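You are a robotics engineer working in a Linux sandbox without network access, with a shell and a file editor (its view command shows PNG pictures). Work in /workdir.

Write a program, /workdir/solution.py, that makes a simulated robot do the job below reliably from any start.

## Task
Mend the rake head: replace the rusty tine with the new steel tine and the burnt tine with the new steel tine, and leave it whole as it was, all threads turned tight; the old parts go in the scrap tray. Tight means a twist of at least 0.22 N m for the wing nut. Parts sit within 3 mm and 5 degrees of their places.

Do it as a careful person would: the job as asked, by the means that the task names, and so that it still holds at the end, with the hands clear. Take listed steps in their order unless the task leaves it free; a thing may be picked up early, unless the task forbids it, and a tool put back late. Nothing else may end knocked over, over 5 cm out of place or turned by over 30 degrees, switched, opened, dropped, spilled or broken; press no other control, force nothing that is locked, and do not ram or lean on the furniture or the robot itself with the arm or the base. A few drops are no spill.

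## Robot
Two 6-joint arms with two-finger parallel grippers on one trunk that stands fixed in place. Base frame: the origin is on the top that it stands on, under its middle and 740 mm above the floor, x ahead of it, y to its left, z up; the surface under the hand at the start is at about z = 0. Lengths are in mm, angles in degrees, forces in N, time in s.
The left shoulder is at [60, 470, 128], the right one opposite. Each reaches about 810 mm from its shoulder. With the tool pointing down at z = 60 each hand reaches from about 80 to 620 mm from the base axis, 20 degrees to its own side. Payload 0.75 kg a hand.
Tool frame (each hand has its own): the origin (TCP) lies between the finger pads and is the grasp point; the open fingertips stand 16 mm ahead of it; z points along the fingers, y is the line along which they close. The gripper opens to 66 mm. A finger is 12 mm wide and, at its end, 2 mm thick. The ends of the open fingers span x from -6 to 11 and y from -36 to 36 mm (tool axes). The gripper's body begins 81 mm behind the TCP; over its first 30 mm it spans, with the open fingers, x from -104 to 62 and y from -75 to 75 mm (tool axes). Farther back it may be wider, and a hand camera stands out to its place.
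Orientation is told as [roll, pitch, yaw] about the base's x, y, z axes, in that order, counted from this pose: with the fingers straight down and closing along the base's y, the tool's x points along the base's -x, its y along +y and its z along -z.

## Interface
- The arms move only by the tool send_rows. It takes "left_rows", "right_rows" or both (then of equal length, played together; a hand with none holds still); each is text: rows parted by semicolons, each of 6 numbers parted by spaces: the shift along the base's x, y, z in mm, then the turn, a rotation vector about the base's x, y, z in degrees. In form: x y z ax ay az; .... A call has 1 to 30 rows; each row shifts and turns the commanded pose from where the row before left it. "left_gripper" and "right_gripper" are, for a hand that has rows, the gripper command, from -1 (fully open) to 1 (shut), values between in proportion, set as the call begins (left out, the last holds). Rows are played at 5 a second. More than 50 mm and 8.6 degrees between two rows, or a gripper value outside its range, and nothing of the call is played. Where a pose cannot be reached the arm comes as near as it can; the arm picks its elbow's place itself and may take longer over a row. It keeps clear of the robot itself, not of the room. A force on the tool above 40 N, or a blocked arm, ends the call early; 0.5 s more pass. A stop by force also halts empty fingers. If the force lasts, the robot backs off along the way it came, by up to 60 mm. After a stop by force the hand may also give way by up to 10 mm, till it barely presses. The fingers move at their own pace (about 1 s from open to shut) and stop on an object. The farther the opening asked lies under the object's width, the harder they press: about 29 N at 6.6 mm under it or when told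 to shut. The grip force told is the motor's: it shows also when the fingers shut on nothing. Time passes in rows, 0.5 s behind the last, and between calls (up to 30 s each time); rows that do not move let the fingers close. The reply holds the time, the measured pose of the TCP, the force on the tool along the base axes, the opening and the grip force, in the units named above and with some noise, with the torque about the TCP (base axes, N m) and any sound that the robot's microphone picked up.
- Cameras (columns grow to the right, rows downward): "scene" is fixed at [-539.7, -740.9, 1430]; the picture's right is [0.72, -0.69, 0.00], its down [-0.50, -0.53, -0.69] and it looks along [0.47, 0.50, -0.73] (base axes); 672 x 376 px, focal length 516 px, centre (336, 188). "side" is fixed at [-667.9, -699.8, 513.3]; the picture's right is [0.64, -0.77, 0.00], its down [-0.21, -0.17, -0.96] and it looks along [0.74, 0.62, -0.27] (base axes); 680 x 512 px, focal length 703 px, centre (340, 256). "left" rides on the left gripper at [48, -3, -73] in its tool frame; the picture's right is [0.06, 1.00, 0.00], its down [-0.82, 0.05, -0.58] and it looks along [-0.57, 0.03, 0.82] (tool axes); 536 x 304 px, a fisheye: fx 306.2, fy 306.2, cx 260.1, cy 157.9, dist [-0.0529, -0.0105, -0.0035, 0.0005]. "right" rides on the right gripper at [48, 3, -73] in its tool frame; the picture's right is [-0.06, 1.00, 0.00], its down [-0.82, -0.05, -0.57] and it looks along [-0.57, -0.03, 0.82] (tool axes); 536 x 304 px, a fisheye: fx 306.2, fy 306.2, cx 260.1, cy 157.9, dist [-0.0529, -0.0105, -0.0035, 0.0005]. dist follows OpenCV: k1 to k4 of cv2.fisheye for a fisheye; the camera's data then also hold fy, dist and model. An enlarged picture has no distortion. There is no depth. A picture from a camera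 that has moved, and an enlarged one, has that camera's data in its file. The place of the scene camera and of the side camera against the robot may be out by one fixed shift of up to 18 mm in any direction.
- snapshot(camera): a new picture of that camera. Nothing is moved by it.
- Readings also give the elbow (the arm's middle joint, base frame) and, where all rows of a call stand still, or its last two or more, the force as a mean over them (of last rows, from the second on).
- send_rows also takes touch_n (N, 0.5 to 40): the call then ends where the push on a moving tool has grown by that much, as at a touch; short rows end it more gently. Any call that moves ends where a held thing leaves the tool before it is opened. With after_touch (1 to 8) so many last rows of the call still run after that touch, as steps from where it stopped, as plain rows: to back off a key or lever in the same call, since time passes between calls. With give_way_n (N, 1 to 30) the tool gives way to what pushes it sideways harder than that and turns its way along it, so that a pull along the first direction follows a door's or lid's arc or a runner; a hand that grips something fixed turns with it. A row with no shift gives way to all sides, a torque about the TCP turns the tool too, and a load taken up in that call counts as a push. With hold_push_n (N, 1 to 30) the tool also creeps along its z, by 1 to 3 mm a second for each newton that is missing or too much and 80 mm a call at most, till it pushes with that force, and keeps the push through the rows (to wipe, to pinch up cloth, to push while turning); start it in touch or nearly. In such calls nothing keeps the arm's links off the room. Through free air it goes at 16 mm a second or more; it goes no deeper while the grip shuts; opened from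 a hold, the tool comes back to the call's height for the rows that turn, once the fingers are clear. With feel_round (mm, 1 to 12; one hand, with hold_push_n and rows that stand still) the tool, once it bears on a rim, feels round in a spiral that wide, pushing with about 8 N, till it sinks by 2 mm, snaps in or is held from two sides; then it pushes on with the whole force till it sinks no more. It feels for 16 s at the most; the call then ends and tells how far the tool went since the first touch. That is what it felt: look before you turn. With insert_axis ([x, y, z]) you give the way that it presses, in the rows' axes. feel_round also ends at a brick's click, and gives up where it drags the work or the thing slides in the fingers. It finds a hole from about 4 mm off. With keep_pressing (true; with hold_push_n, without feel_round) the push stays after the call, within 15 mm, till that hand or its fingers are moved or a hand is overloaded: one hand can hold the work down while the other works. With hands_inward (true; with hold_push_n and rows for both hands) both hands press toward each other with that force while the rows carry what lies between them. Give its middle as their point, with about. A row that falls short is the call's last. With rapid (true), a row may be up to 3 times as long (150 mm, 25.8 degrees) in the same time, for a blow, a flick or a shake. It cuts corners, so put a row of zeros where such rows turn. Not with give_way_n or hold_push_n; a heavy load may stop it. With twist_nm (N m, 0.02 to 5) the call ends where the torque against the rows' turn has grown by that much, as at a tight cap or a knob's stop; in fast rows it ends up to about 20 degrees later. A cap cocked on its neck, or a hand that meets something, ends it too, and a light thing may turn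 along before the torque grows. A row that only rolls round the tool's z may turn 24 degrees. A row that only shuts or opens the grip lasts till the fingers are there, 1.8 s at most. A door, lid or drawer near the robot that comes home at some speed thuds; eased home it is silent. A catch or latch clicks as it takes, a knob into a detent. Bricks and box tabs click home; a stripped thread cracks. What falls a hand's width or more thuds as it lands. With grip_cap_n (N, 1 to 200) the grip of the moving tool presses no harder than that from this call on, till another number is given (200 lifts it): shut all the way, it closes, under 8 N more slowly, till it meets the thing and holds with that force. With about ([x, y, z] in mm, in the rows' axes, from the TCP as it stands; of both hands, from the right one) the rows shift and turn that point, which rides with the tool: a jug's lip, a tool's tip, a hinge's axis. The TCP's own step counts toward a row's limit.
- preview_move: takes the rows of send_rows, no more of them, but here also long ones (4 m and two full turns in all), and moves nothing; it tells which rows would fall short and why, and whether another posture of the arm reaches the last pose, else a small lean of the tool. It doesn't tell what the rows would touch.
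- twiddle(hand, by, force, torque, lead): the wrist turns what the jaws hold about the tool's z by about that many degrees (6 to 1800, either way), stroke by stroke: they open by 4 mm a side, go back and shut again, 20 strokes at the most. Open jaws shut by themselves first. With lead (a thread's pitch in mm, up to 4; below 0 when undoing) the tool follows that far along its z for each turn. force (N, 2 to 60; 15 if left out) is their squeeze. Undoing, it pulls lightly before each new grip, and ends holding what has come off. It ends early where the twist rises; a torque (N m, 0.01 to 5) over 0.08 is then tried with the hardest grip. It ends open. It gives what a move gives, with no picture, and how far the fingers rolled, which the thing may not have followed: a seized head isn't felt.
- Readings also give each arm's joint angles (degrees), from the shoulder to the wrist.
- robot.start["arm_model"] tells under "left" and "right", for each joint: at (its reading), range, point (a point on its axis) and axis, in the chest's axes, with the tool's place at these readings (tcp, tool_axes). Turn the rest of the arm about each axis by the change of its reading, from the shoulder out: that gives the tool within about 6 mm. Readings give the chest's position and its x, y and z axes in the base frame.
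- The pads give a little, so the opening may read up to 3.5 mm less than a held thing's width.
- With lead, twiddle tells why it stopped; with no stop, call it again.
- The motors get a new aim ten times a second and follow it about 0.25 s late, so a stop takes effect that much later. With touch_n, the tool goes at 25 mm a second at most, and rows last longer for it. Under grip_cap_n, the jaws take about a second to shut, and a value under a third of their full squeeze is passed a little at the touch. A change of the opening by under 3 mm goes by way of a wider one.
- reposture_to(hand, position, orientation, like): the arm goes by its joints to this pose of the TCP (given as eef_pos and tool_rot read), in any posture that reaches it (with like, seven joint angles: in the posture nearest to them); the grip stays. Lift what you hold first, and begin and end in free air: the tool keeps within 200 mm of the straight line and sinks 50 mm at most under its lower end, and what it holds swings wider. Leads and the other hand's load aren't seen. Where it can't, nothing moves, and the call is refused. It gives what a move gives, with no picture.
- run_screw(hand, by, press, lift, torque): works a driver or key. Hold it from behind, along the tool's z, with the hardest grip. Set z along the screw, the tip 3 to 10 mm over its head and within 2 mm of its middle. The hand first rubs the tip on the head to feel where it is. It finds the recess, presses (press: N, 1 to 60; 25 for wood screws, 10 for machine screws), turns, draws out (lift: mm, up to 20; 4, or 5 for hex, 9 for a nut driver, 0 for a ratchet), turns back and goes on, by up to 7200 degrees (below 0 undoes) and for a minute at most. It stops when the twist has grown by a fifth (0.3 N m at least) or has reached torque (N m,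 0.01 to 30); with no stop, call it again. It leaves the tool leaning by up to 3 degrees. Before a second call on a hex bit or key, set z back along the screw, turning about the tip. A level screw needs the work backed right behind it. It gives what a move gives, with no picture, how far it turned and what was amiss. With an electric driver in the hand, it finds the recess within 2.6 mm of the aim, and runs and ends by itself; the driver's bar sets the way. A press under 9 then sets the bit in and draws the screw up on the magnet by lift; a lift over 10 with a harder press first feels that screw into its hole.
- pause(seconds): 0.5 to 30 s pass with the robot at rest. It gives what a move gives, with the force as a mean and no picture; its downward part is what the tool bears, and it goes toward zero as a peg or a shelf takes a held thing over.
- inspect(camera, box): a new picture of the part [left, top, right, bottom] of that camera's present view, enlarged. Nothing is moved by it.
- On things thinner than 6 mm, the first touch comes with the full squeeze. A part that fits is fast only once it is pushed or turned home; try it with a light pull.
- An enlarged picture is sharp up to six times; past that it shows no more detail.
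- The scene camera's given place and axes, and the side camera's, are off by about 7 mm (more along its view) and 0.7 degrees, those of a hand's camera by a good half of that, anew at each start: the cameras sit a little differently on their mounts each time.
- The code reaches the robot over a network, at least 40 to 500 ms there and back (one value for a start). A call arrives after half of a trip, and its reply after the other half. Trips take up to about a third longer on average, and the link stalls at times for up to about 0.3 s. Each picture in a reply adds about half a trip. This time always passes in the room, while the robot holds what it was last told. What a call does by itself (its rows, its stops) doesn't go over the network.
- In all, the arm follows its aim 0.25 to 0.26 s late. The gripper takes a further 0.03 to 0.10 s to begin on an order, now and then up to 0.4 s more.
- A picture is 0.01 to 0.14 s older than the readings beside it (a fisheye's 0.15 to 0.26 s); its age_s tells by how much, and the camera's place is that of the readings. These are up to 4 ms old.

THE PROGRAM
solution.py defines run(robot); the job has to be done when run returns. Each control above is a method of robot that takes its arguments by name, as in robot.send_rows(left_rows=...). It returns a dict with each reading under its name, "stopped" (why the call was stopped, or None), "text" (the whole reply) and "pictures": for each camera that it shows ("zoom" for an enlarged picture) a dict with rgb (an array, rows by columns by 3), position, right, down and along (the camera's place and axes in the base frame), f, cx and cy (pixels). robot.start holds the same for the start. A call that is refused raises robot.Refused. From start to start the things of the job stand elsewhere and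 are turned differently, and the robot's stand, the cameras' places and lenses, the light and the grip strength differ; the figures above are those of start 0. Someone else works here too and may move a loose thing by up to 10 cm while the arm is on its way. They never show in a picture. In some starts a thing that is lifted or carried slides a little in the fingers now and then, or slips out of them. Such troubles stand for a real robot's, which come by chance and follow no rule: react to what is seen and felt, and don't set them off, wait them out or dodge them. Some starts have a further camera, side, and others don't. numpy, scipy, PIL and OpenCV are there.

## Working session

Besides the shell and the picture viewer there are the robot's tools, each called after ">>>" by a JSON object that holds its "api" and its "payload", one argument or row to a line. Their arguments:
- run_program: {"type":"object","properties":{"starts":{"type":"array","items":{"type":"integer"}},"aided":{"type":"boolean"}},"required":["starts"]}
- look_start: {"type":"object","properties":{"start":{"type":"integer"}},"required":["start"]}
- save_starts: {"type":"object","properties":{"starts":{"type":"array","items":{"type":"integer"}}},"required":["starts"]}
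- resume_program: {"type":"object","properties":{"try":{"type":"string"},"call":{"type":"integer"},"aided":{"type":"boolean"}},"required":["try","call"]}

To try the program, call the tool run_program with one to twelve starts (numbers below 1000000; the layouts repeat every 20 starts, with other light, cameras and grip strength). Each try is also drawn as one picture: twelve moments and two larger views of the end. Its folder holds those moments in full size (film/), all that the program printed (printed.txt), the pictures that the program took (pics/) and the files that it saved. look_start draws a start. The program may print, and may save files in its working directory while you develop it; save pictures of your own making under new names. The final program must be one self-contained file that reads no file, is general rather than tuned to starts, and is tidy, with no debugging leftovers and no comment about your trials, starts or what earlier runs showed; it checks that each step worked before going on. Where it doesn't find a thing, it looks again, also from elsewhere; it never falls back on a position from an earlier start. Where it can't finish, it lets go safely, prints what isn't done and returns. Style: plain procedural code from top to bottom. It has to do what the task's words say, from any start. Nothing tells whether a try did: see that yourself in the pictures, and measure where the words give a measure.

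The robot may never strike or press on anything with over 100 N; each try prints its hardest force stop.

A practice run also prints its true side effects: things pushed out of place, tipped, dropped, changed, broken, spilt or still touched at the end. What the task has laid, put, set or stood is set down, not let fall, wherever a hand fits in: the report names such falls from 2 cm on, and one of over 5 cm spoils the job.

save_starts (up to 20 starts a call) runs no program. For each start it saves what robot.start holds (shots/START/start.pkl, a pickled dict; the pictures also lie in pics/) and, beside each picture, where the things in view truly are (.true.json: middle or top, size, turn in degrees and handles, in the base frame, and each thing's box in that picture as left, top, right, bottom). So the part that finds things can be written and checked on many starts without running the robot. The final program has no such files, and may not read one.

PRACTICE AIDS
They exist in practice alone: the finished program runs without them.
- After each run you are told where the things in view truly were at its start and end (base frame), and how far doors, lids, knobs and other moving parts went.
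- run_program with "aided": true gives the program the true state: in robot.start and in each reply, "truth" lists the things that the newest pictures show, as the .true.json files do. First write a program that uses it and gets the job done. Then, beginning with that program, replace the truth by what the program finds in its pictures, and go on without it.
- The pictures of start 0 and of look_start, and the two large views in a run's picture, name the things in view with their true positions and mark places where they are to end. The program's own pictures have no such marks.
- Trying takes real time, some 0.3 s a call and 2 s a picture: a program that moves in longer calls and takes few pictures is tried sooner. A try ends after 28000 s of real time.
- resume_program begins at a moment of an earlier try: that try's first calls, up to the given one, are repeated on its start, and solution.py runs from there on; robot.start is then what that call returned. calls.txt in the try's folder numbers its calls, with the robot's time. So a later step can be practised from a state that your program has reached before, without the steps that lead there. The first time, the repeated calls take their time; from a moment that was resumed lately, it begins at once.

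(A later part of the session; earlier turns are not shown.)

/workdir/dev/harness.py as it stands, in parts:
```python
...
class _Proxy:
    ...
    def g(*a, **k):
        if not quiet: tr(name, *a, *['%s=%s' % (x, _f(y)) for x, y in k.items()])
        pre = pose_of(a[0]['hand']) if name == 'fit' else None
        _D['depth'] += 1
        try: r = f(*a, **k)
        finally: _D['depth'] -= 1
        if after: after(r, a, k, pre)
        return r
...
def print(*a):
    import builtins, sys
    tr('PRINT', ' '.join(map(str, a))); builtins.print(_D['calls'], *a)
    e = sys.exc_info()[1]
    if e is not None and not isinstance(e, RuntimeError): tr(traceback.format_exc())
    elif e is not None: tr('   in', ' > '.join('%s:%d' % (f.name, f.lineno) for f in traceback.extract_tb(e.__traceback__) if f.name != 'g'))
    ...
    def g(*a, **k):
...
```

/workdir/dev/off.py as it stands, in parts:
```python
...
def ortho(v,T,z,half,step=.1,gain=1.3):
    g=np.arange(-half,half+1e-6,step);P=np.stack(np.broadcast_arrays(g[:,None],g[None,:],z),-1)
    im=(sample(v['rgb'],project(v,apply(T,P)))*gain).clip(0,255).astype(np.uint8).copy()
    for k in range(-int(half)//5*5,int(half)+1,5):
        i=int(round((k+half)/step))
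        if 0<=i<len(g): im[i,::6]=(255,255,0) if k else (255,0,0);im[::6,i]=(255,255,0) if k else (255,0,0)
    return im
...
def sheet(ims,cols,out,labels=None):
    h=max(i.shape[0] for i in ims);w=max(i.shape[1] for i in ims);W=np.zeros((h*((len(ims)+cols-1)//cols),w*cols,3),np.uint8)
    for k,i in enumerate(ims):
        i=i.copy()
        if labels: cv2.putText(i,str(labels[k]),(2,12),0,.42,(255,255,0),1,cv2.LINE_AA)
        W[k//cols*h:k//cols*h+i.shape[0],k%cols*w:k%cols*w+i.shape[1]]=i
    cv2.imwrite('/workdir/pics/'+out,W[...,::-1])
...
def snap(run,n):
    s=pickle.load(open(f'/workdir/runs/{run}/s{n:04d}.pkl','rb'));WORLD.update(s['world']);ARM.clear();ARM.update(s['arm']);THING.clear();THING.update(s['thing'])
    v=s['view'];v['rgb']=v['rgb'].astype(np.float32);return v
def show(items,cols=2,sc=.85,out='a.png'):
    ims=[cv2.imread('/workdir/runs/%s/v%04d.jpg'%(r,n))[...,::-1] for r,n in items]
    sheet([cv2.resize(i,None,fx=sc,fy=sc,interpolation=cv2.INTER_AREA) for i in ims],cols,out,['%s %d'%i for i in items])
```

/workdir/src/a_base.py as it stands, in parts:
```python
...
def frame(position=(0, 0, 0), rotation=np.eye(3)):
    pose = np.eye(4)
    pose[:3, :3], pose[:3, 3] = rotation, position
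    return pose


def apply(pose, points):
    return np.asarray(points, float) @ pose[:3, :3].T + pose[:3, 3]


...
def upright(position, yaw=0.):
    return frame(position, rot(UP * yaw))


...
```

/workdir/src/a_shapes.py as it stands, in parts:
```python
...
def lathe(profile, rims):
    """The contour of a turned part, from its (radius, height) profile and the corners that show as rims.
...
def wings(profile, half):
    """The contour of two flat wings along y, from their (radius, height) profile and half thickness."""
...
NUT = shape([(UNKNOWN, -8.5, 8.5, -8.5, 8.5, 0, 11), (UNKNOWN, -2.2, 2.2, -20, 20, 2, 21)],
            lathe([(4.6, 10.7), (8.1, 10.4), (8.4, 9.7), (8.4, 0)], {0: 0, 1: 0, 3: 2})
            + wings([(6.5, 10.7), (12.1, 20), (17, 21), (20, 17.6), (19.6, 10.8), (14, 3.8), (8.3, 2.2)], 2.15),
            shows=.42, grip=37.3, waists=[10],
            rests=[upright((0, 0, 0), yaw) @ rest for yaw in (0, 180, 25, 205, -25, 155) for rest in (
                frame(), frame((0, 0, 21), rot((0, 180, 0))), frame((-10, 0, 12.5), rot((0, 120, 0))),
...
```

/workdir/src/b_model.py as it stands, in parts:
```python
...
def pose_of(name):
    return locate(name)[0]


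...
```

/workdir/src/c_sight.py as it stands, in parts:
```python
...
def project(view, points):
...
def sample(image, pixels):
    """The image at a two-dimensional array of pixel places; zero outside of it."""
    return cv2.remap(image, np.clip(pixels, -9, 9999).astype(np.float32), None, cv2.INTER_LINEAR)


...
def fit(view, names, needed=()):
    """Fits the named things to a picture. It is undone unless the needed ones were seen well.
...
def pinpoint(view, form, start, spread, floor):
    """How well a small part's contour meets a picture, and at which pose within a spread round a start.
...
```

View /workdir/pics/a.png

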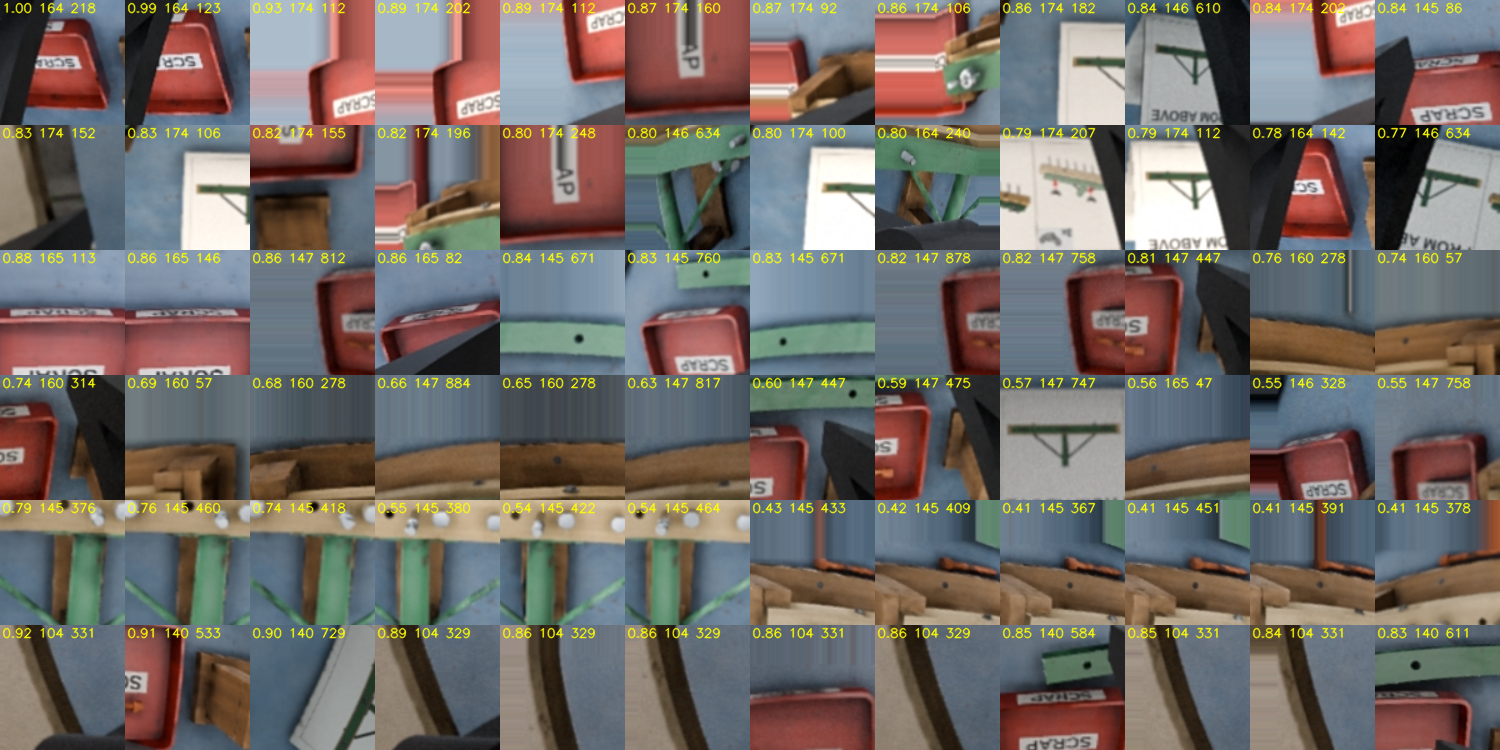

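```bash
cd /workdir; sed -n '/step 4 get_nut/,/END/p' runs/022_start164/trace.txt | grep -v "realign\|rise_clear\|fit view\|= off\|grip 66\|grip 54" | awk '($1>191 && $1<204) || ($1>243 && $1<268) || ($1>278 && $1<304) || $1>322' | cut -c1-140
```

```text
 [ 1.2   0.2   0.2 ]] [[rake,[18],-1]]
 193   travel right <220.0 -140.0 290.0 y-0.0 t0.0>
 196   spot view196 NUT NONE 0.33 of 30 <252.8 -274.9 8.9 y-85.8 t89.7> shift [ 0.18 -2.12  6.99] [-3.34 -0.12 20.21]
 196   travel right <80.0 -140.0 290.0 y-0.0 t0.0>
 199   spot view199 NUT FOUND 0.57 of 30 <147.5 -143.3 18.0 y85.7 t3.2> shift [2.62 1.39 3.  ] [ 3.19  0.2  16.96]
 199  pick_up_nut [right,left] [nut,-160]
 201   travel right <146.2 -180.9 46.8 y85.7 t45.0> right_gripper=-0.64
 203    spot view203 NUT NONE 0.58 of 7 <147.8 -143.4 16.7 y85.7 t4.7> shift [ 0.   -0.29  1.32] [ 1.51 -0.05 -0.01]
 203  PRINT trouble: a wing nut is not where it was
 203     in attempt:2253 > get_nut:2273 > pick_up_nut:1578 > reach_round_nut:1464 > expect:1284 > require:986
 203  regain_footing
 [ 1.2   0.2   0.2 ]] [[rake,[18],-1]]
 244   spot view244 NUT NONE 0.40 of 30 <414.5 34.2 5.0 y115.6 t56.8> shift [7.32 5.53 2.33] [-1.86  3.65 20.83]
 244  pick_up_nut [right,left] [nut,-160]
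 246   travel right <148.1 -164.2 56.2 y85.6 t25.0> right_gripper=-0.64
 248    spot view248 NUT FOUND 0.44 of 6 <147.4 -142.2 21.0 y87.0 t0.7> shift [ 0.07  1.79 -3.94] [  4.03   0.34 -31.41]
 248   settle r<146.7 -156.0 46.1 y87.0 t25.0> tolerance=1.50
 250   move r<147.3 -144.6 21.6 y87.0 t25.0> speed=7 free=True
 252    spot view252 NUT FOUND 0.52 of 6 <147.7 -142.0 20.7 y84.4 t1.6> shift [-0.29 -0.22  0.36] [ 0.76 -0.76  2.54]
 252   settle r<147.7 -143.7 20.1 y84.4 t25.0> tolerance=0.70
 257   grip 0 <146.5 -142.2 19.2 y84.1 t24.9> F[-1.  -2.5  2.2] Tz-0.05 w38.6
 257   move r<144.4 -161.0 60.1 y84.1 t24.9>
 259    spot view259 NUT FOUND 0.55 of 1 <146.3 -156.6 58.5 y83.9 t1.5> shift [ 0.2  -0.26 -0.91] [-0.28  2.26 -1.08]
 259     held [-2.   -0.05 -0.66] [  -1.6  -154.17   -0.37] pitch -154.2
 259  park_nut right [nut,-160]
 259   travel right <133.9 -251.7 53.6 y60.0 t32.0>
 261    spot view261 NUT FOUND 0.64 of 1 <134.1 -250.7 51.8 y61.0 t58.6> shift [ 0.05 -0.13 -0.03] [-0.87  0.3  -0.83]
 261     held [-1.97 -0.18 -0.71] [  -2.44 -153.85    1.06] pitch -153.9
 261   settle r<133.8 -251.7 27.8 y60.0 t32.0> tolerance=2
 262   move r<133.8 -251.7 12.8 y60.0 t32.0> speed=4
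 265   move r<135.2 -252.5 55.2 y59.4 t32.1> speed=12
 267    spot view267 NUT NONE 0.30 of 6 <132.3 -250.5 -1.2 y-166.3 t3.0> shift [ 3.38 -2.29 -1.18] [  2.07   2.18 -16.38]
 267  PRINT trouble: a wing nut does not stand where it was put
 267     in attempt:2253 > get_nut:2275 > park_nut:1572 > expect:1284 > require:986
 267  regain_footing
 [ 1.2   0.2   0.2 ]] [[rake,[18],-1]]
 279   spot view279 NUT FOUND 0.63 of 5 <134.5 -244.3 7.8 y-114.6 t88.5> shift [ 0.21 -1.46  2.06] [ 0.88 -1.82 -4.59]
 280   spot view280 NUT NONE 0.62 of 31 <134.6 -244.3 7.5 y-114.5 t88.3> shift [ 0.25  0.   -0.03] [-0.06 -0.16  0.09]
 281   spot view281 NUT NONE 0.28 of 30 <268.3 -179.7 14.1 y179.1 t58.2> shift [-0.7   0.79 -1.94] [0.38 1.82 2.9 ]
 282   spot view282 NUT NONE 0.31 of 30 <403.7 -436.0 15.4 y167.1 t4.9> shift [-4.39 -2.75  5.6 ] [ 2.77 -4.08 -8.56]
 282  pick_up_nut [right,left] [nut,-160]
 284   travel right <129.8 -254.4 63.1 y65.5 t0.0> right_gripper=-0.64
 286    spot view286 NUT FOUND 0.63 of 1 <136.0 -245.2 6.1 y-113.6 t89.4> shift [1.8  1.31 0.2 ] [-0.82  2.6   1.7 ]
 286   settle r<131.5 -255.5 44.6 y66.4 t0.0> tolerance=1.50
 287   move r<131.5 -255.5 17.6 y66.4 t0.0> speed=7 free=True
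 289    spot view289 NUT FOUND 0.63 of 1 <136.4 -244.7 6.5 y-114.2 t88.4> shift [-0.39  0.34 -0.63] [0.56 0.82 1.54]
 289   settle r<132.0 -255.0 16.9 y65.8 t0.0> tolerance=0.70
 293   grip 0 <132.0 -255.3 16.8 y66.0 t0.8> F[-1.2  2.3  0.2] Tz-0.06 w36.9
 293   move r<132.0 -255.9 61.8 y66.0 t0.8>
 295    spot view295 NUT FOUND 0.54 of 1 <136.9 -247.7 49.3 y-112.7 t88.4> shift [ 0.13  0.14 -0.45] [-1.67  0.34  0.48]
 295     held [-11.64  -0.05  10.45] [-118.94  -15.77  115.39] pitch -91.4
 295  park_nut right [nut,-160]
 295   travel right <132.8 -253.7 62.2 y60.0 t32.0>
 297    spot view297 NUT FOUND 0.54 of 1 <136.4 -249.1 47.8 y-108.2 t57.9> shift [-0.21  0.06  0.21] [-0.49 -2.32  0.23]
 297     held [-11.42  -0.05  10.23] [-116.29  -15.89  117.64] pitch -89.0
 297   settle r<132.8 -253.7 35.8 y60.0 t32.0> tolerance=2
 298   move r<132.8 -253.7 20.8 y60.0 t32.0> speed=4
 301   move r<133.1 -254.0 59.2 y59.9 t32.2> speed=12
 303    spot view303 NUT NONE 0.31 of 6 <133.0 -261.9 -0.1 y-107.7 t1.6> shift [11.65  1.56 -0.09] [1.08 1.18 1.11]
 303  PRINT trouble: a wing nut does not stand where it was put
 303     in attempt:2253 > get_nut:2275 > park_nut:1572 > expect:1284 > require:986
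 303  regain_footing
 [ 1.2   0.2   0.2 ]] [[rake,[18],-1]]
 325   spot view325 NUT NONE 0.28 of 30 <349.5 -222.9 112.0 y179.3 t54.7> shift [ 0.41 -6.67 -0.56] [-2.88  5.36 -1.52]
 325  pick_up_nut [right,left] [nut,-160]
 327   travel right <126.8 -267.5 63.3 y52.2 t0.0> right_gripper=-0.64
 329    spot view329 NUT FOUND 0.77 of 1 <132.7 -262.6 12.9 y-127.3 t60.0> shift [-2.07  1.69  0.94] [-0.2   0.18 -0.69]
 329   settle r<127.0 -270.0 47.5 y52.7 t0.0> tolerance=1.50
 330   move r<127.0 -270.0 20.5 y52.7 t0.0> speed=7 free=True
 332    spot view332 NUT FOUND 0.82 of 1 <132.5 -263.1 13.0 y-126.5 t59.0> shift [-0.35  0.17  0.42] [-0.06  1.03 -1.48]
 332   settle r<126.9 -270.4 18.9 y53.5 t0.0> tolerance=0.70
 334   grip 0 <125.6 -269.8 19.7 y53.3 t0.3> F[0.  1.3 0.8] Tz0.01 w38.4
 334   move r<125.6 -270.0 64.7 y53.3 t0.3>
 336    spot view336 NUT FOUND 0.65 of 1 <131.0 -264.4 57.0 y-127.5 t59.9> shift [1.21 0.16 0.54] [ 0.13 -1.    0.68]
 336     held [-9.36 -0.32  7.29] [154.91  -0.19 -89.45] pitch -120.0
 336  park_nut right [nut,-160]
 336   travel right <132.7 -253.4 59.5 y60.0 t32.0>
 338    spot view338 NUT FOUND 0.70 of 1 <135.3 -249.5 49.3 y-120.9 t89.9> shift [ 0.04  0.01 -0.02] [-0.01  1.87  0.73]
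 338     held [-9.4  -0.33  7.31] [156.67   0.82 -87.09] pitch -121.9
 338   settle r<132.7 -253.4 33.6 y60.0 t32.0> tolerance=2
 339   move r<132.7 -253.4 18.6 y60.0 t32.0> speed=4
 342   move r<132.6 -253.3 58.6 y60.1 t31.6> speed=12
 344    spot view344 NUT NONE 0.34 of 6 <129.0 -254.6 -1.4 y4.9 t2.8> shift [-5.87 -4.83 -1.43] [ 2.35 -1.56  5.66]
 344  PRINT trouble: a wing nut does not stand where it was put
 344     in attempt:2253 > get_nut:2275 > park_nut:1572 > expect:1284 > require:986
 344 ==== step 5 empty_hands clock 1189 real 2063
 344 ==== step 6 withdraw clock 1189 real 2063
 344 PRINT Not done: replacing the rusty tine, replacing the burnt tine, putting the keeper strip back, tightening the wing nuts.
 344 END real 2063
```

```bash
cd /workdir/dev; python3 - <<'EOF'
from off import *
ims=[]
for r,n in (('022_start165',47),('022_start160',47)):
    v=snap(r,n);fit(v,['stand','rake','strip'])
    im=ortho(v,pose_of('rake')@frame((60,0,0)),94,150,step=.5,gain=1.1);g=np.arange(-150,150.1,.5)
    im=(sample(v['rgb'],project(v,apply(pose_of('rake')@frame((60,0,0)),np.stack(np.broadcast_arrays(g[:,None],g[None,:],94.),-1))))).astype(np.uint8).copy()
    for k in range(-150,151,10):
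        i=int((k+150)*2);c=(255,0,0) if k%50==0 else (255,255,0);im[i,::8]=c;im[::8,i]=c
    ims.append(im)
sheet(ims,2,'a.png')
import off
for prof,rims in (([(4.6, 10.7), (8.1, 10.4), (8.4, 9.7), (8.4, 0)], {0: 0, 1: 0, 3: 2}),([(4.6, 10.7), (8.1, 10.4), (8.4, 9.7), (8.4, 0),(4.6,0)], {0: 0, 1: 0, 3: 'both',4:3}),([(4.6, 10.7), (8.1, 10.4), (8.4, 9.7), (8.4, 0),(4.1,0)], {0: 0, 1: 0, 3: 'both',4:3})):
    form=dict(NUT,contour=np.array(lathe(prof,rims)+wings([(6.5, 10.7), (12.1, 20), (17, 21), (20, 17.6), (19.6, 10.8), (14, 3.8), (8.3, 2.2)], 2.15)))
    o=[]
    for n in (203,248,252,259,261,329,332,286,289):
        v=snap('022_start164',n);P=pose_of(('nut',-160));sc,T=max((pinpoint(v,form,upright(P[:3,3],y)@frame(rotation=P[:3,:3]),[2.5,2.5,2,3,3,10],-1) for y in (0,30,-30)),key=lambda t:t[0]);o.append('%d:%.2f'%(n,sc))
    print(o)
show([('022_start164',203),('022_start164',248)],out='b.png',sc=.7)
EOF
```

```text
['203:0.41', '248:0.44', '252:0.52', '259:0.55', '261:0.64', '329:0.77', '332:0.82', '286:0.63', '289:0.63']
['203:0.46', '248:0.52', '252:0.53', '259:0.56', '261:0.60', '329:0.74', '332:0.79', '286:0.63', '289:0.63']
['203:0.46', '248:0.51', '252:0.53', '259:0.53', '261:0.57', '329:0.74', '332:0.79', '286:0.63', '289:0.63']
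```

View /workdir/pics/a.png

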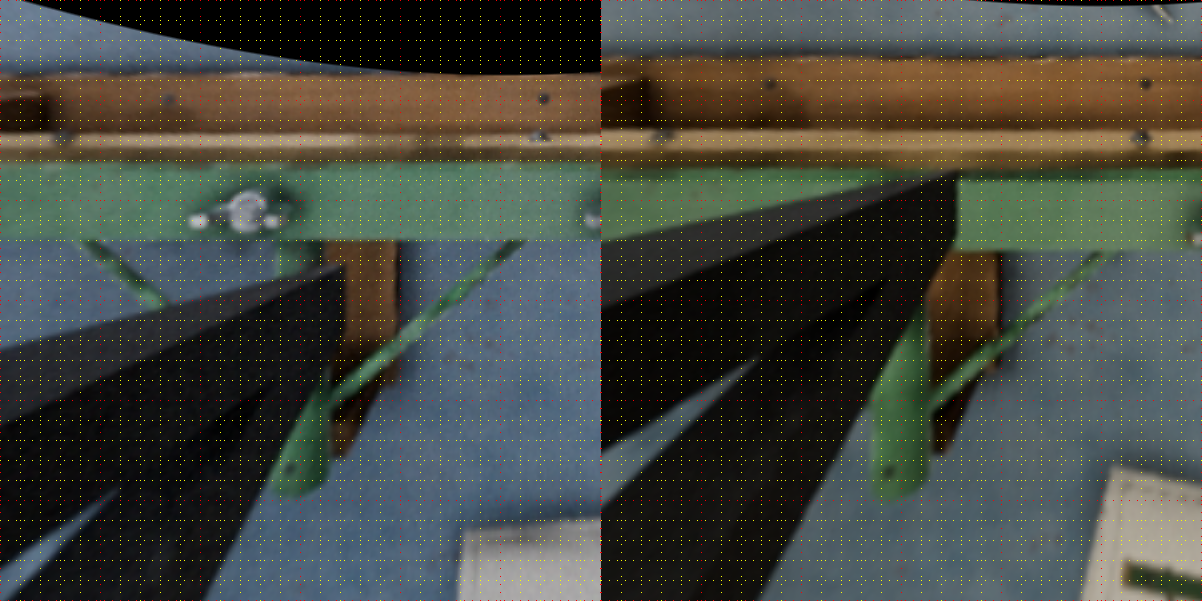

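View /workdir/pics/b.png

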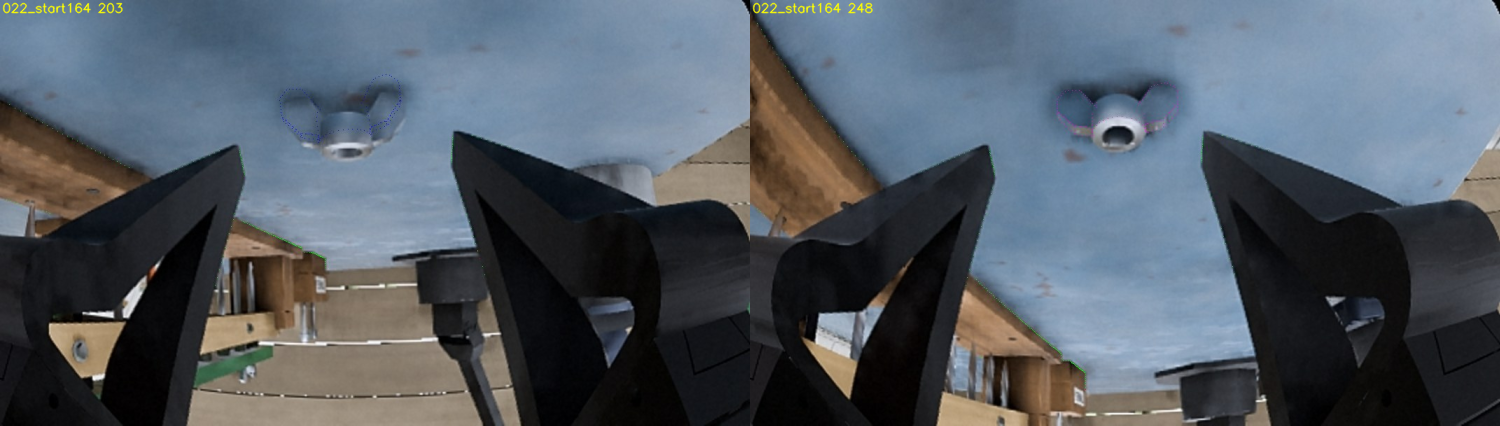

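```bash
cd /workdir; wc -l src/*.py; cat src/a_base.py src/a_shapes.py src/b_model.py
```

```text
    93 src/a_base.py
   125 src/a_shapes.py
   194 src/b_model.py
   394 src/c_sight.py
   303 src/d_move.py
   297 src/e_bearings.py
   274 src/f_nuts.py
   169 src/g_strip.py
   287 src/h_tines.py
   106 src/y_run.py
  2242 total
"""Mends the rake head: wing nuts off, keeper strip off, two tines changed, strip on, nuts tight.

Lengths are in mm, angles in degrees, poses are 4 x 4 matrices in the base frame. One Kalman filter
holds the errors of the joint readings, the cameras' mounts and the poses of all things. It is fed
by the edges that the hand cameras see, and every move is made in its corrected coordinates.
"""
from contextlib import suppress

import cv2
import numpy as np
from scipy.linalg import block_diag
from scipy.ndimage import gaussian_filter1d
from scipy.spatial.transform import Rotation

HANDS = ('left', 'right')
JOINTS = [0, 1, 3, 4, 5, 6]
RAD = np.pi / 180
UP = np.array([0., 0., 1.])
DOWN = np.diag([-1., 1., -1.])

WORLD = {}  # the robot, its last reading, and the filter's state and covariance
ARM = {}    # for each hand: its model, angles, commanded pose and friction
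THING = {}  # for each thing: its shape, what carries it, its pose on that, its slot in the state


# ---------------------------------------------------------------- geometry

def rot(vector):
    return cv2.Rodrigues(np.asarray(vector, float) * RAD)[0]


def rotvec(rotation):
    return Rotation.from_matrix(rotation).as_rotvec(degrees=True)


def frame(position=(0, 0, 0), rotation=np.eye(3)):
    pose = np.eye(4)
    pose[:3, :3], pose[:3, 3] = rotation, position
    return pose


def apply(pose, points):
    return np.asarray(points, float) @ pose[:3, :3].T + pose[:3, 3]


def inverse(pose):
    return frame(-pose[:3, 3] @ pose[:3, :3], pose[:3, :3].T)


def skew(v):
    return np.array([[0, -v[2], v[1]], [v[2], 0, -v[0]], [-v[1], v[0], 0]])


def norm(vectors):
    return np.linalg.norm(vectors, axis=-1)


def unit(vectors):
    return vectors / (norm(vectors)[..., None] + 1e-9)


def squared_up(rotation):
    u, _, v = np.linalg.svd(rotation)
    return u @ v


def yaw_of(pose):
    """The heading of a pose, read from its y axis so that it suits things and hands alike."""
    return np.arctan2(-pose[0, 1], pose[1, 1]) / RAD


def tilt_of(pose):
    return np.arccos(np.clip(pose[2, 2], -1, 1)) / RAD


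def upright(position, yaw=0.):
    return frame(position, rot(UP * yaw))


def raised(pose, height):
    return frame(UP * height) @ pose


def backed(pose, distance):
    """A pose of the tool, drawn back along its fingers."""
    return pose @ frame(-UP * distance)


def gap(pose, goal):
    """The shift and the turn that lead from a pose to a goal."""
    return np.r_[goal[:3, 3] - pose[:3, 3], rotvec(goal[:3, :3] @ pose[:3, :3].T)]


# ---------------------------------------------------------------- the shapes of the things

TABLE, GREEN, TAN, BROWN, RED, PINK, UNKNOWN = range(7)
CHROMA = np.array([[-.22, .22], [-.38, -.2], [.2, -.42], [.42, -.5], [.75, -.05], [.36, 0], [0, 0]])  # log R/G, log B/G
# What a small part looks like: log brightness and chroma, and how far each may be off.
STEEL, RUST, SOOT = np.array([[[4.9, -.04, .03], [1.2, .2, .2]], [[4.6, .62, -.48], [.7, .3, .22]], [[3.8, .1, .05], [.65, .45, .35]]])

STUDS = (-160, 0, 160)
TINE_HOLES = range(-180, 181, 40)
BEAM_TOP, STRIP_SEAT, NUT_SEAT, STUD_TOP = 108, 120, 134, 148
TINE_LENGTH, HEAD_HEIGHT = 97, 12
TRAY_FLOOR = 4
STRIP_HEIGHT, PITCH = 14, 1.25


def outline(corners, spacing, *more):
    """Samples (point, direction, and whatever more is given) along a line of corners."""
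    rows = []
    for a, b in zip(np.array(corners[:-1], float), np.array(corners[1:], float)):
        count = max(1, round(norm(b - a) / spacing))
        rows += [[*a + (b - a) * (i + .5) / count, *unit(b - a), *more] for i in range(count)]
    return rows


def rectangle(x0, x1, y0, y1, z):
    return [(x0, y0, z), (x0, y1, z), (x1, y1, z), (x1, y0, z), (x0, y0, z)]


def lathe(profile, rims):
    """The contour of a turned part, from its (radius, height) profile and the corners that show as rims.

    A sample shows while the cosine between its facing and the way to the eye is within its two bounds.
    """
    rows = []
    for i, ((r0, z0), (r1, z1)) in enumerate(zip(profile, profile[1:])):
        for angle in np.arange(0, 360, 10):
            turn = rot(UP * angle)
            facing = turn @ unit(np.array([z0 - z1, 0., r1 - r0]))
            rows += outline([turn @ (r0, 0, z0), turn @ (r1, 0, z1)], 1.5, *facing, -.07, .07)
            rows += [[*turn @ (profile[k][0], 0, profile[k][1]), *turn[:, 1], *facing, 0, 1]
                     for k in (i, i + 1) if rims.get(k) in (i, 'both')]
    return rows


def wings(profile, half):
    """The contour of two flat wings along y, from their (radius, height) profile and half thickness."""
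    rows = []
    for side in (-1, 1):
        for x in (-half, half):
            rows += outline([(x, side * r, z) for r, z in profile], 1.2, np.sign(x), 0, 0, 0, 1)
        for (r0, z0), (r1, z1) in zip(profile, profile[1:]):
            corners = [(-half, side * r0, z0), (-half, side * r1, z1), (half, side * r1, z1), (half, side * r0, z0)]
            rows += outline(corners + corners[:1], 1.5, *unit(np.array([0., side * (z0 - z1), r1 - r0])), .1, 1)
    return rows


def mirrored(boxes):
    return [box for k, x0, x1, y0, y1, z0, z1 in boxes
            for box in ((k, x0, x1, y0, y1, z0, z1), (k, x0, x1, -y1, -y0, z0, z1))]


def shape(boxes, contour=(), **more):
    """Boxes are (colour, x0, x1, y0, y1, z0, z1); those of a known colour give edges. A shape may also have

    patches: flat faces (colour, x0, x1, y0, y1, z) by which it is told from afar;
    shows: the score from which it counts as seen;  grip: the opening that is read while it is held;
    rests: its poses when it lies along y on a level surface;  waists: the heights at which it can be pinched.
    """
    edges, hull = [], []
    for colour, x0, x1, y0, y1, z0, z1 in boxes:
        if colour != UNKNOWN:
            posts = [[(x, y, z0), (x, y, z1)] for x in (x0, x1) for y in (y0, y1)]
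            for corners in posts + [rectangle(x0, x1, y0, y1, z) for z in (z0, z1)]:
                edges += outline(corners, 3.5, 0)
        hull += [(x, y, z) for x in np.linspace(x0, x1, 2 + int(x1 - x0) // 20)
                 for y in np.linspace(y0, y1, 2 + int(y1 - y0) // 20) for z in np.linspace(z0, z1, 2 + int(z1 - z0) // 30)]
    return dict(more, boxes=np.array(boxes, float), edges=np.array(edges), hull=np.array(hull), contour=np.array(contour))


STAND = shape([(BROWN, -45, 45, -250, 250, 0, 12), (BROWN, 45, 154, -25, 25, 0, 12),
               (UNKNOWN, 126, 156, -27, 27, 12, 100)]
              + mirrored([(BROWN, -34.6, 34.6, 197.4, 235.3, 12, 80), (BROWN, -34.6, -21, 197.4, 235.3, 80, 99.6),
                          (BROWN, 21, 34.6, 197.4, 235.3, 80, 99.6), (BROWN, -21, 21, 221, 235.3, 80, 99.6)]),
              patches=[(GREEN, -15, 15, -205, 205, NUT_SEAT), (GREEN, 20, 150, -13, 13, 102)], shows=.45)
RAKE = shape([(TAN, -20, 20, -220, 220, 80, BEAM_TOP), (UNKNOWN, 20, 152, -14, 14, 80, BEAM_TOP)]
             + [(UNKNOWN, -4, 4, y - 4, y + 4, BEAM_TOP, STUD_TOP) for y in STUDS]
             + [(UNKNOWN, -6.5, 6.5, y - 6.5, y + 6.5, BEAM_TOP, STRIP_SEAT - .1) for y in TINE_HOLES]
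             + [(UNKNOWN, -4, 4, y - 4, y + 4, 23, 80) for y in TINE_HOLES])
STRIP = shape([(GREEN, -15, 15, -205, 205, 0, STRIP_HEIGHT)], patches=[(GREEN, -15, 15, -205, 205, 10)], shows=.6)
STRIP_END = shape([(GREEN, -15, 15, -45, 160, 0, STRIP_HEIGHT)], grip=29)
BLOCK = shape([(BROWN, -45, 45, -50, 50, 0, 70)], patches=[(BROWN, -50, 50, -52, 52, 35)], shows=.64)
TRAY = shape(mirrored([(UNKNOWN, -73, 73, 73, 78, 0, 30)]) + [(UNKNOWN, x, x + 5, -78, 78, 0, 30) for x in (-73, 68)],
             patches=[(RED, -76, 76, -80, 80, 16)], shows=.55)
HAND = shape([(UNKNOWN, -24, 24, -80, 80, -106, -72), (UNKNOWN, -36, 36, -54, 54, -108, -91), (UNKNOWN, 20, 66, -14, 14, -103, -71),
              (UNKNOWN, -116, -30, -27, 27, -144, -87), (UNKNOWN, -40, 40, -40, 40, -200, -100)])
TRUNK = shape([(UNKNOWN, -46, 46, -46, 46, 0, 75), (UNKNOWN, -25, 25, -25, 25, 75, 700)]
              + mirrored([(UNKNOWN, -45, 165, 365, 575, 0, 70), (UNKNOWN, -10, 130, 400, 540, 70, 250)]))
NUT = shape([(UNKNOWN, -8.5, 8.5, -8.5, 8.5, 0, 11), (UNKNOWN, -2.2, 2.2, -20, 20, 2, 21)],
            lathe([(4.6, 10.7), (8.1, 10.4), (8.4, 9.7), (8.4, 0)], {0: 0, 1: 0, 3: 2})
            + wings([(6.5, 10.7), (12.1, 20), (17, 21), (20, 17.6), (19.6, 10.8), (14, 3.8), (8.3, 2.2)], 2.15),
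            shows=.42, grip=37.3, waists=[10],
            rests=[upright((0, 0, 0), yaw) @ rest for yaw in (0, 180, 25, 205, -25, 155) for rest in (
                frame(), frame((0, 0, 21), rot((0, 180, 0))), frame((-10, 0, 12.5), rot((0, 120, 0))),
                *[frame((-10, 0, 8.4), rot((0, 90, 0)) @ rot(UP * roll)) for roll in (-18, 18)])])
TINE = shape([(UNKNOWN, -6.5, 6.5, -6.5, 6.5, -HEAD_HEIGHT, 0), (UNKNOWN, -3.5, 3.5, -3.5, 3.5, -TINE_LENGTH, -HEAD_HEIGHT)],
             lathe([(5.5, 0), (6.5, -1), (6.5, -12)], {0: 0, 2: 1}) + lathe([(3.5, -22), (3.5, -81), (1.2, -97)], {2: 1}),
             shows=.36, grip=11.5, waists=[-30, -55, -7, -80],
             rests=[upright((0, 0, 0), yaw) @ frame((0, y, 7), rot((-87.5, 0, 0))) for y in (43, 35, 51) for yaw in (0, 180)])
STRIP_HOLE = shape([], lathe([(4.6, 0), (6, 0)], {0: 0}), shows=.42)
BEAM_HOLE = shape([], lathe([(4, 0), (6, 0)], {0: 0}), shows=.42)
STUD = shape([], lathe([(2.8, 0), (2.9, 0), (4, -1.5), (4, -14)], {0: 0}), shows=.42)


def fingers(opening):
    """The fingers as stepped boxes, and the outline of their dark tips with the step in brightness across it."""
    rows, y = [], opening / 2 - .19
    for side in (-1, 1):
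        for corners, spacing in (([(7.5, y, 16), (0, y, 16.1)], .5), ([(-1.8, y + .2, 14.1), (-12.26, y + 3.2, -14)], 2),
                                 ([(12.8, y + 10.7, -4), (9, y + 3.85, 13.7)], 2)):
            rows += outline([(x, side * across, z) for x, across, z in corners], spacing, -side * .5)
    steps = [(UNKNOWN, -1.5 - .37 * b, 9 + .215 * b, y - .5 + .1 * a, y + 3.5 + .39 * b, 16.5 - b, 16.5 - a)
             for a, b in ((0, 4), (4, 10), (10, 18), (18, 28), (28, 40), (40, 52), (52, 64))]
    return shape(mirrored(steps + [(UNKNOWN, -30, 29, y + 2, y + 36, -81, -47)]), tips=np.array(rows))


# ---------------------------------------------------------------- the arms and the filter

JOINT_OFFSET = [1.5, 1.5, 1.5, 2.5, 2.5, 4]  # spread of each reading's fixed error
JOINT_FLEX = [0, .8, .8, .4, .5, 0]          # ... of its error under the arm's weight
JOINT_DRIFT = [.1, .12, .15, .2, .2, .25]    # ... of what changes from posture to posture
JOINT_PLAY = [.1, .05, .05, .1, .1, .15]     # ... of what changes with the way it last turned

# The friction model of an arm: each joint's dead band, its fixed sag, its sag under weight, and a drift of the aim.
FRICTION_GUESS = [.22, .55, .4, .1, .12, .25] + [0] * 6 + [0, 1.15, .8, .3, 0, 0] + [0] * 3
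FRICTION_SPREAD = [.08, .2, .12, .05, .1, .08] + [.1, .2, .2, .1, .2, .2] + [0, .4, .5, .5, 1, 0] + [1.5] * 3
FRICTION_DRIFT = [.005] * 6 + [.014] * 6 + [0] * 6 + [.15] * 3


def kinematics(hand, angles):
    """The tool's pose at these angles, and the twist that one degree of each joint gives."""
    arm, pose, twists = ARM[hand], np.eye(4), []
    for axis, point, angle in zip(arm['axes'], arm['points'], angles - arm['zero']):
        direction, turn = pose[:3, :3] @ axis, rot(axis * angle)
        twists.append([*skew(apply(pose, point)) @ direction * RAD, *direction])
        pose = pose @ frame(point - turn @ point, turn)
    return pose @ arm['tool'], np.array(twists).T


def jacobian(twists, point):
    return np.vstack([twists[:3] - skew(point) @ twists[3:] * RAD, twists[3:]])


def angles_for(hand, goal, angles):
    """The joint angles near the given ones that put the tool at the goal, or None."""
    for _ in range(25):
        pose, twists = kinematics(hand, angles)
        error = gap(pose, goal)
        if np.abs(error).max() < .005:
            return angles
        step = np.linalg.lstsq(jacobian(twists, pose[:3, 3]), error, rcond=None)[0]
        angles = angles + step * min(1, 15 / np.abs(step).max())
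    return None


def levers(hand, angles):
    """How hard the hand's weight turns each joint, as a share of the most it can."""
    pose, twists = kinematics(hand, angles)
    return jacobian(twists, apply(pose, (0, 0, -100)))[2] / RAD / 500


def misreading(hand, angles):
    """The matrix that turns an arm's part of the state into the errors of its joint readings."""
    return np.hstack([np.eye(6), np.eye(6), np.diag(levers(hand, angles)), np.diag(ARM[hand]['heading'])])


def joint_errors(hand, angles):
    return misreading(hand, angles) @ WORLD['state'][ARM[hand]['slot']]


def new_slot(spread):
    start = len(WORLD['state'])
    WORLD['state'] = np.r_[WORLD['state'], np.zeros(len(spread))]
    WORLD['cov'] = block_diag(WORLD['cov'], np.diag(np.square(spread)))
    return np.arange(start, start + len(spread))


def note(name, form, on, pose, spread=0):
    """Notes a thing afresh at a pose on its carrier (None: the table), known to within a spread."""
    slot = THING[name]['slot'] if name in THING else new_slot(np.zeros(6))
    WORLD['state'][slot] = WORLD['cov'][slot] = WORLD['cov'][:, slot] = 0
    THING[name] = dict(shape=form, on=on, pose=pose, slot=slot)
    loosen(name, spread)


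def loosen(name, spread):
    slot = THING[name]['slot']
    WORLD['cov'][slot, slot] += np.square(spread)


def unsettle(hand, millimetres):
    """Makes the filter less sure of where a hand truly is."""
    slot = ARM[hand]['slot'][:6]
    WORLD['cov'][slot, slot] += np.square(JOINT_DRIFT) * millimetres ** 2


def put(name, on, pose):
    """Notes a known thing on a carrier, at a pose in the base frame."""
    note(name, THING[name]['shape'], on, inverse(pose_of(on)) @ pose)


def lose(name):
    """Notes that a thing has to be searched for, beginning where it was last."""
    put(name, None, pose_of(name))
    THING[name]['lost'] = True


def whereabouts(name):
    return 'lost' if 'lost' in THING[name] else THING[name]['on'] or 'table'


def locate(name):
    """The true pose of a hand or a thing, and the twist that each number of the state gives it."""
    state = WORLD['state']
    if name is None:
        return np.eye(4), np.zeros((6, len(state)))
    if name in HANDS:
        arm, effect = ARM[name], np.zeros((6, len(state)))
        matrix = misreading(name, arm['angles'])
        pose, twists = kinematics(name, arm['angles'] + matrix @ state[arm['slot']])
        effect[:, arm['slot']] = twists @ matrix
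        return pose, effect
    thing = THING[name]
    pose, effect = locate(thing['on'])
    offset = state[thing['slot']]
    pose = pose @ thing['pose'] @ frame(offset[:3], rot(offset[3:]))
    turn = pose[:3, :3]
    effect[:, thing['slot']] += np.block([[turn, skew(pose[:3, 3]) @ turn * RAD], [0 * turn, turn]])
    return pose, effect


def pose_of(name):
    return locate(name)[0]


def memory():
    """All that the filter believes now, for recall."""
    return WORLD['state'].copy(), WORLD['cov'].copy(), {name: dict(thing) for name, thing in THING.items()}


def recall(belief):
    WORLD['state'], WORLD['cov'] = belief[0].copy(), belief[1].copy()
    THING.clear()
    THING.update({name: dict(thing) for name, thing in belief[2].items()})


def set_read_pose(hand, pose, guess):
    """Takes in a new reading of a tool's pose; the farther it went, the less its drift is known."""
    arm = ARM[hand]
    angles = angles_for(hand, pose, guess)
    angles = guess if angles is None else angles
    moved = angles - arm['angles']
    arm['heading'] = np.clip(arm['heading'] + moved / .15, -1, 1)
    kept, slot = np.exp(-norm(moved * [1, 1, 1, .5, .5, .1]) / 60), arm['slot'][:6]
    WORLD['state'][slot] *= kept
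    WORLD['cov'][slot] *= kept
    WORLD['cov'][:, slot] *= kept
    WORLD['cov'][slot, slot] += (1 - kept ** 2) * np.square(JOINT_DRIFT)
    arm['angles'] = angles


def read_pose(reading, hand):
    turn = Rotation.from_euler('xyz', reading[hand + '_tool_rot'], degrees=True).as_matrix()
    return frame(reading[hand + '_eef_pos'], turn @ DOWN)


def camera_pose(picture):
    return frame(picture['position'], squared_up(np.column_stack([picture[k] for k in ('right', 'down', 'along')])))


def reading_of(hand, name):
    return WORLD['reading'][hand + '_' + name]


def gripping(hand):
    return reading_of(hand, 'grasp_force') > 3


def take_reading(reading):
    WORLD['reading'] = reading
    for hand in HANDS:
        set_read_pose(hand, read_pose(reading, hand), np.array(reading_of(hand, 'joint angles'))[JOINTS])
        THING[hand + ' fingers']['shape'] = fingers(reading_of(hand, 'gripper_width'))


def set_up(robot):
    start = robot.start
    WORLD.update(robot=robot, reading=start, finds=[], grasps=[], state=np.zeros(0), cov=np.zeros((0, 0)))
    ARM.clear()
    THING.clear()
    chest = frame(start['chest position'], squared_up(np.transpose(start['chest axes'])))
    for hand in HANDS:
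        model, pose, picture = start['arm_model'][hand], read_pose(start, hand), start['pictures'][hand]
        axes, points, zero, limits = (np.array(model[k], float)[JOINTS] for k in ('axis', 'point', 'at', 'range'))
        ARM[hand] = dict(
            axes=unit(axes) @ chest[:3, :3].T, points=apply(chest, points), zero=zero, limits=limits,
            tool=chest @ frame(model['tcp'], squared_up(np.transpose(model['tool_axes']))),
            angles=zero, heading=np.zeros(6), lens=lens_of(picture), mount=inverse(pose) @ camera_pose(picture),
            command=pose, slot=new_slot(JOINT_DRIFT + JOINT_OFFSET + JOINT_FLEX + JOINT_PLAY))
        mount = ARM[hand]['mount']
        note(hand + ' mount', shape([]), hand, frame(mount[:3, 3]), [4, 4, 6, .5, .5, .5])
        note(hand + ' camera', shape([]), hand + ' mount', frame(rotation=mount[:3, :3]))
        note(hand + ' body', HAND, hand, frame())
        note(hand + ' fingers', fingers(66), hand, frame())
    note('trunk', TRUNK, None, frame())
    take_reading(start)
    for hand in HANDS:
        realign(hand)
```

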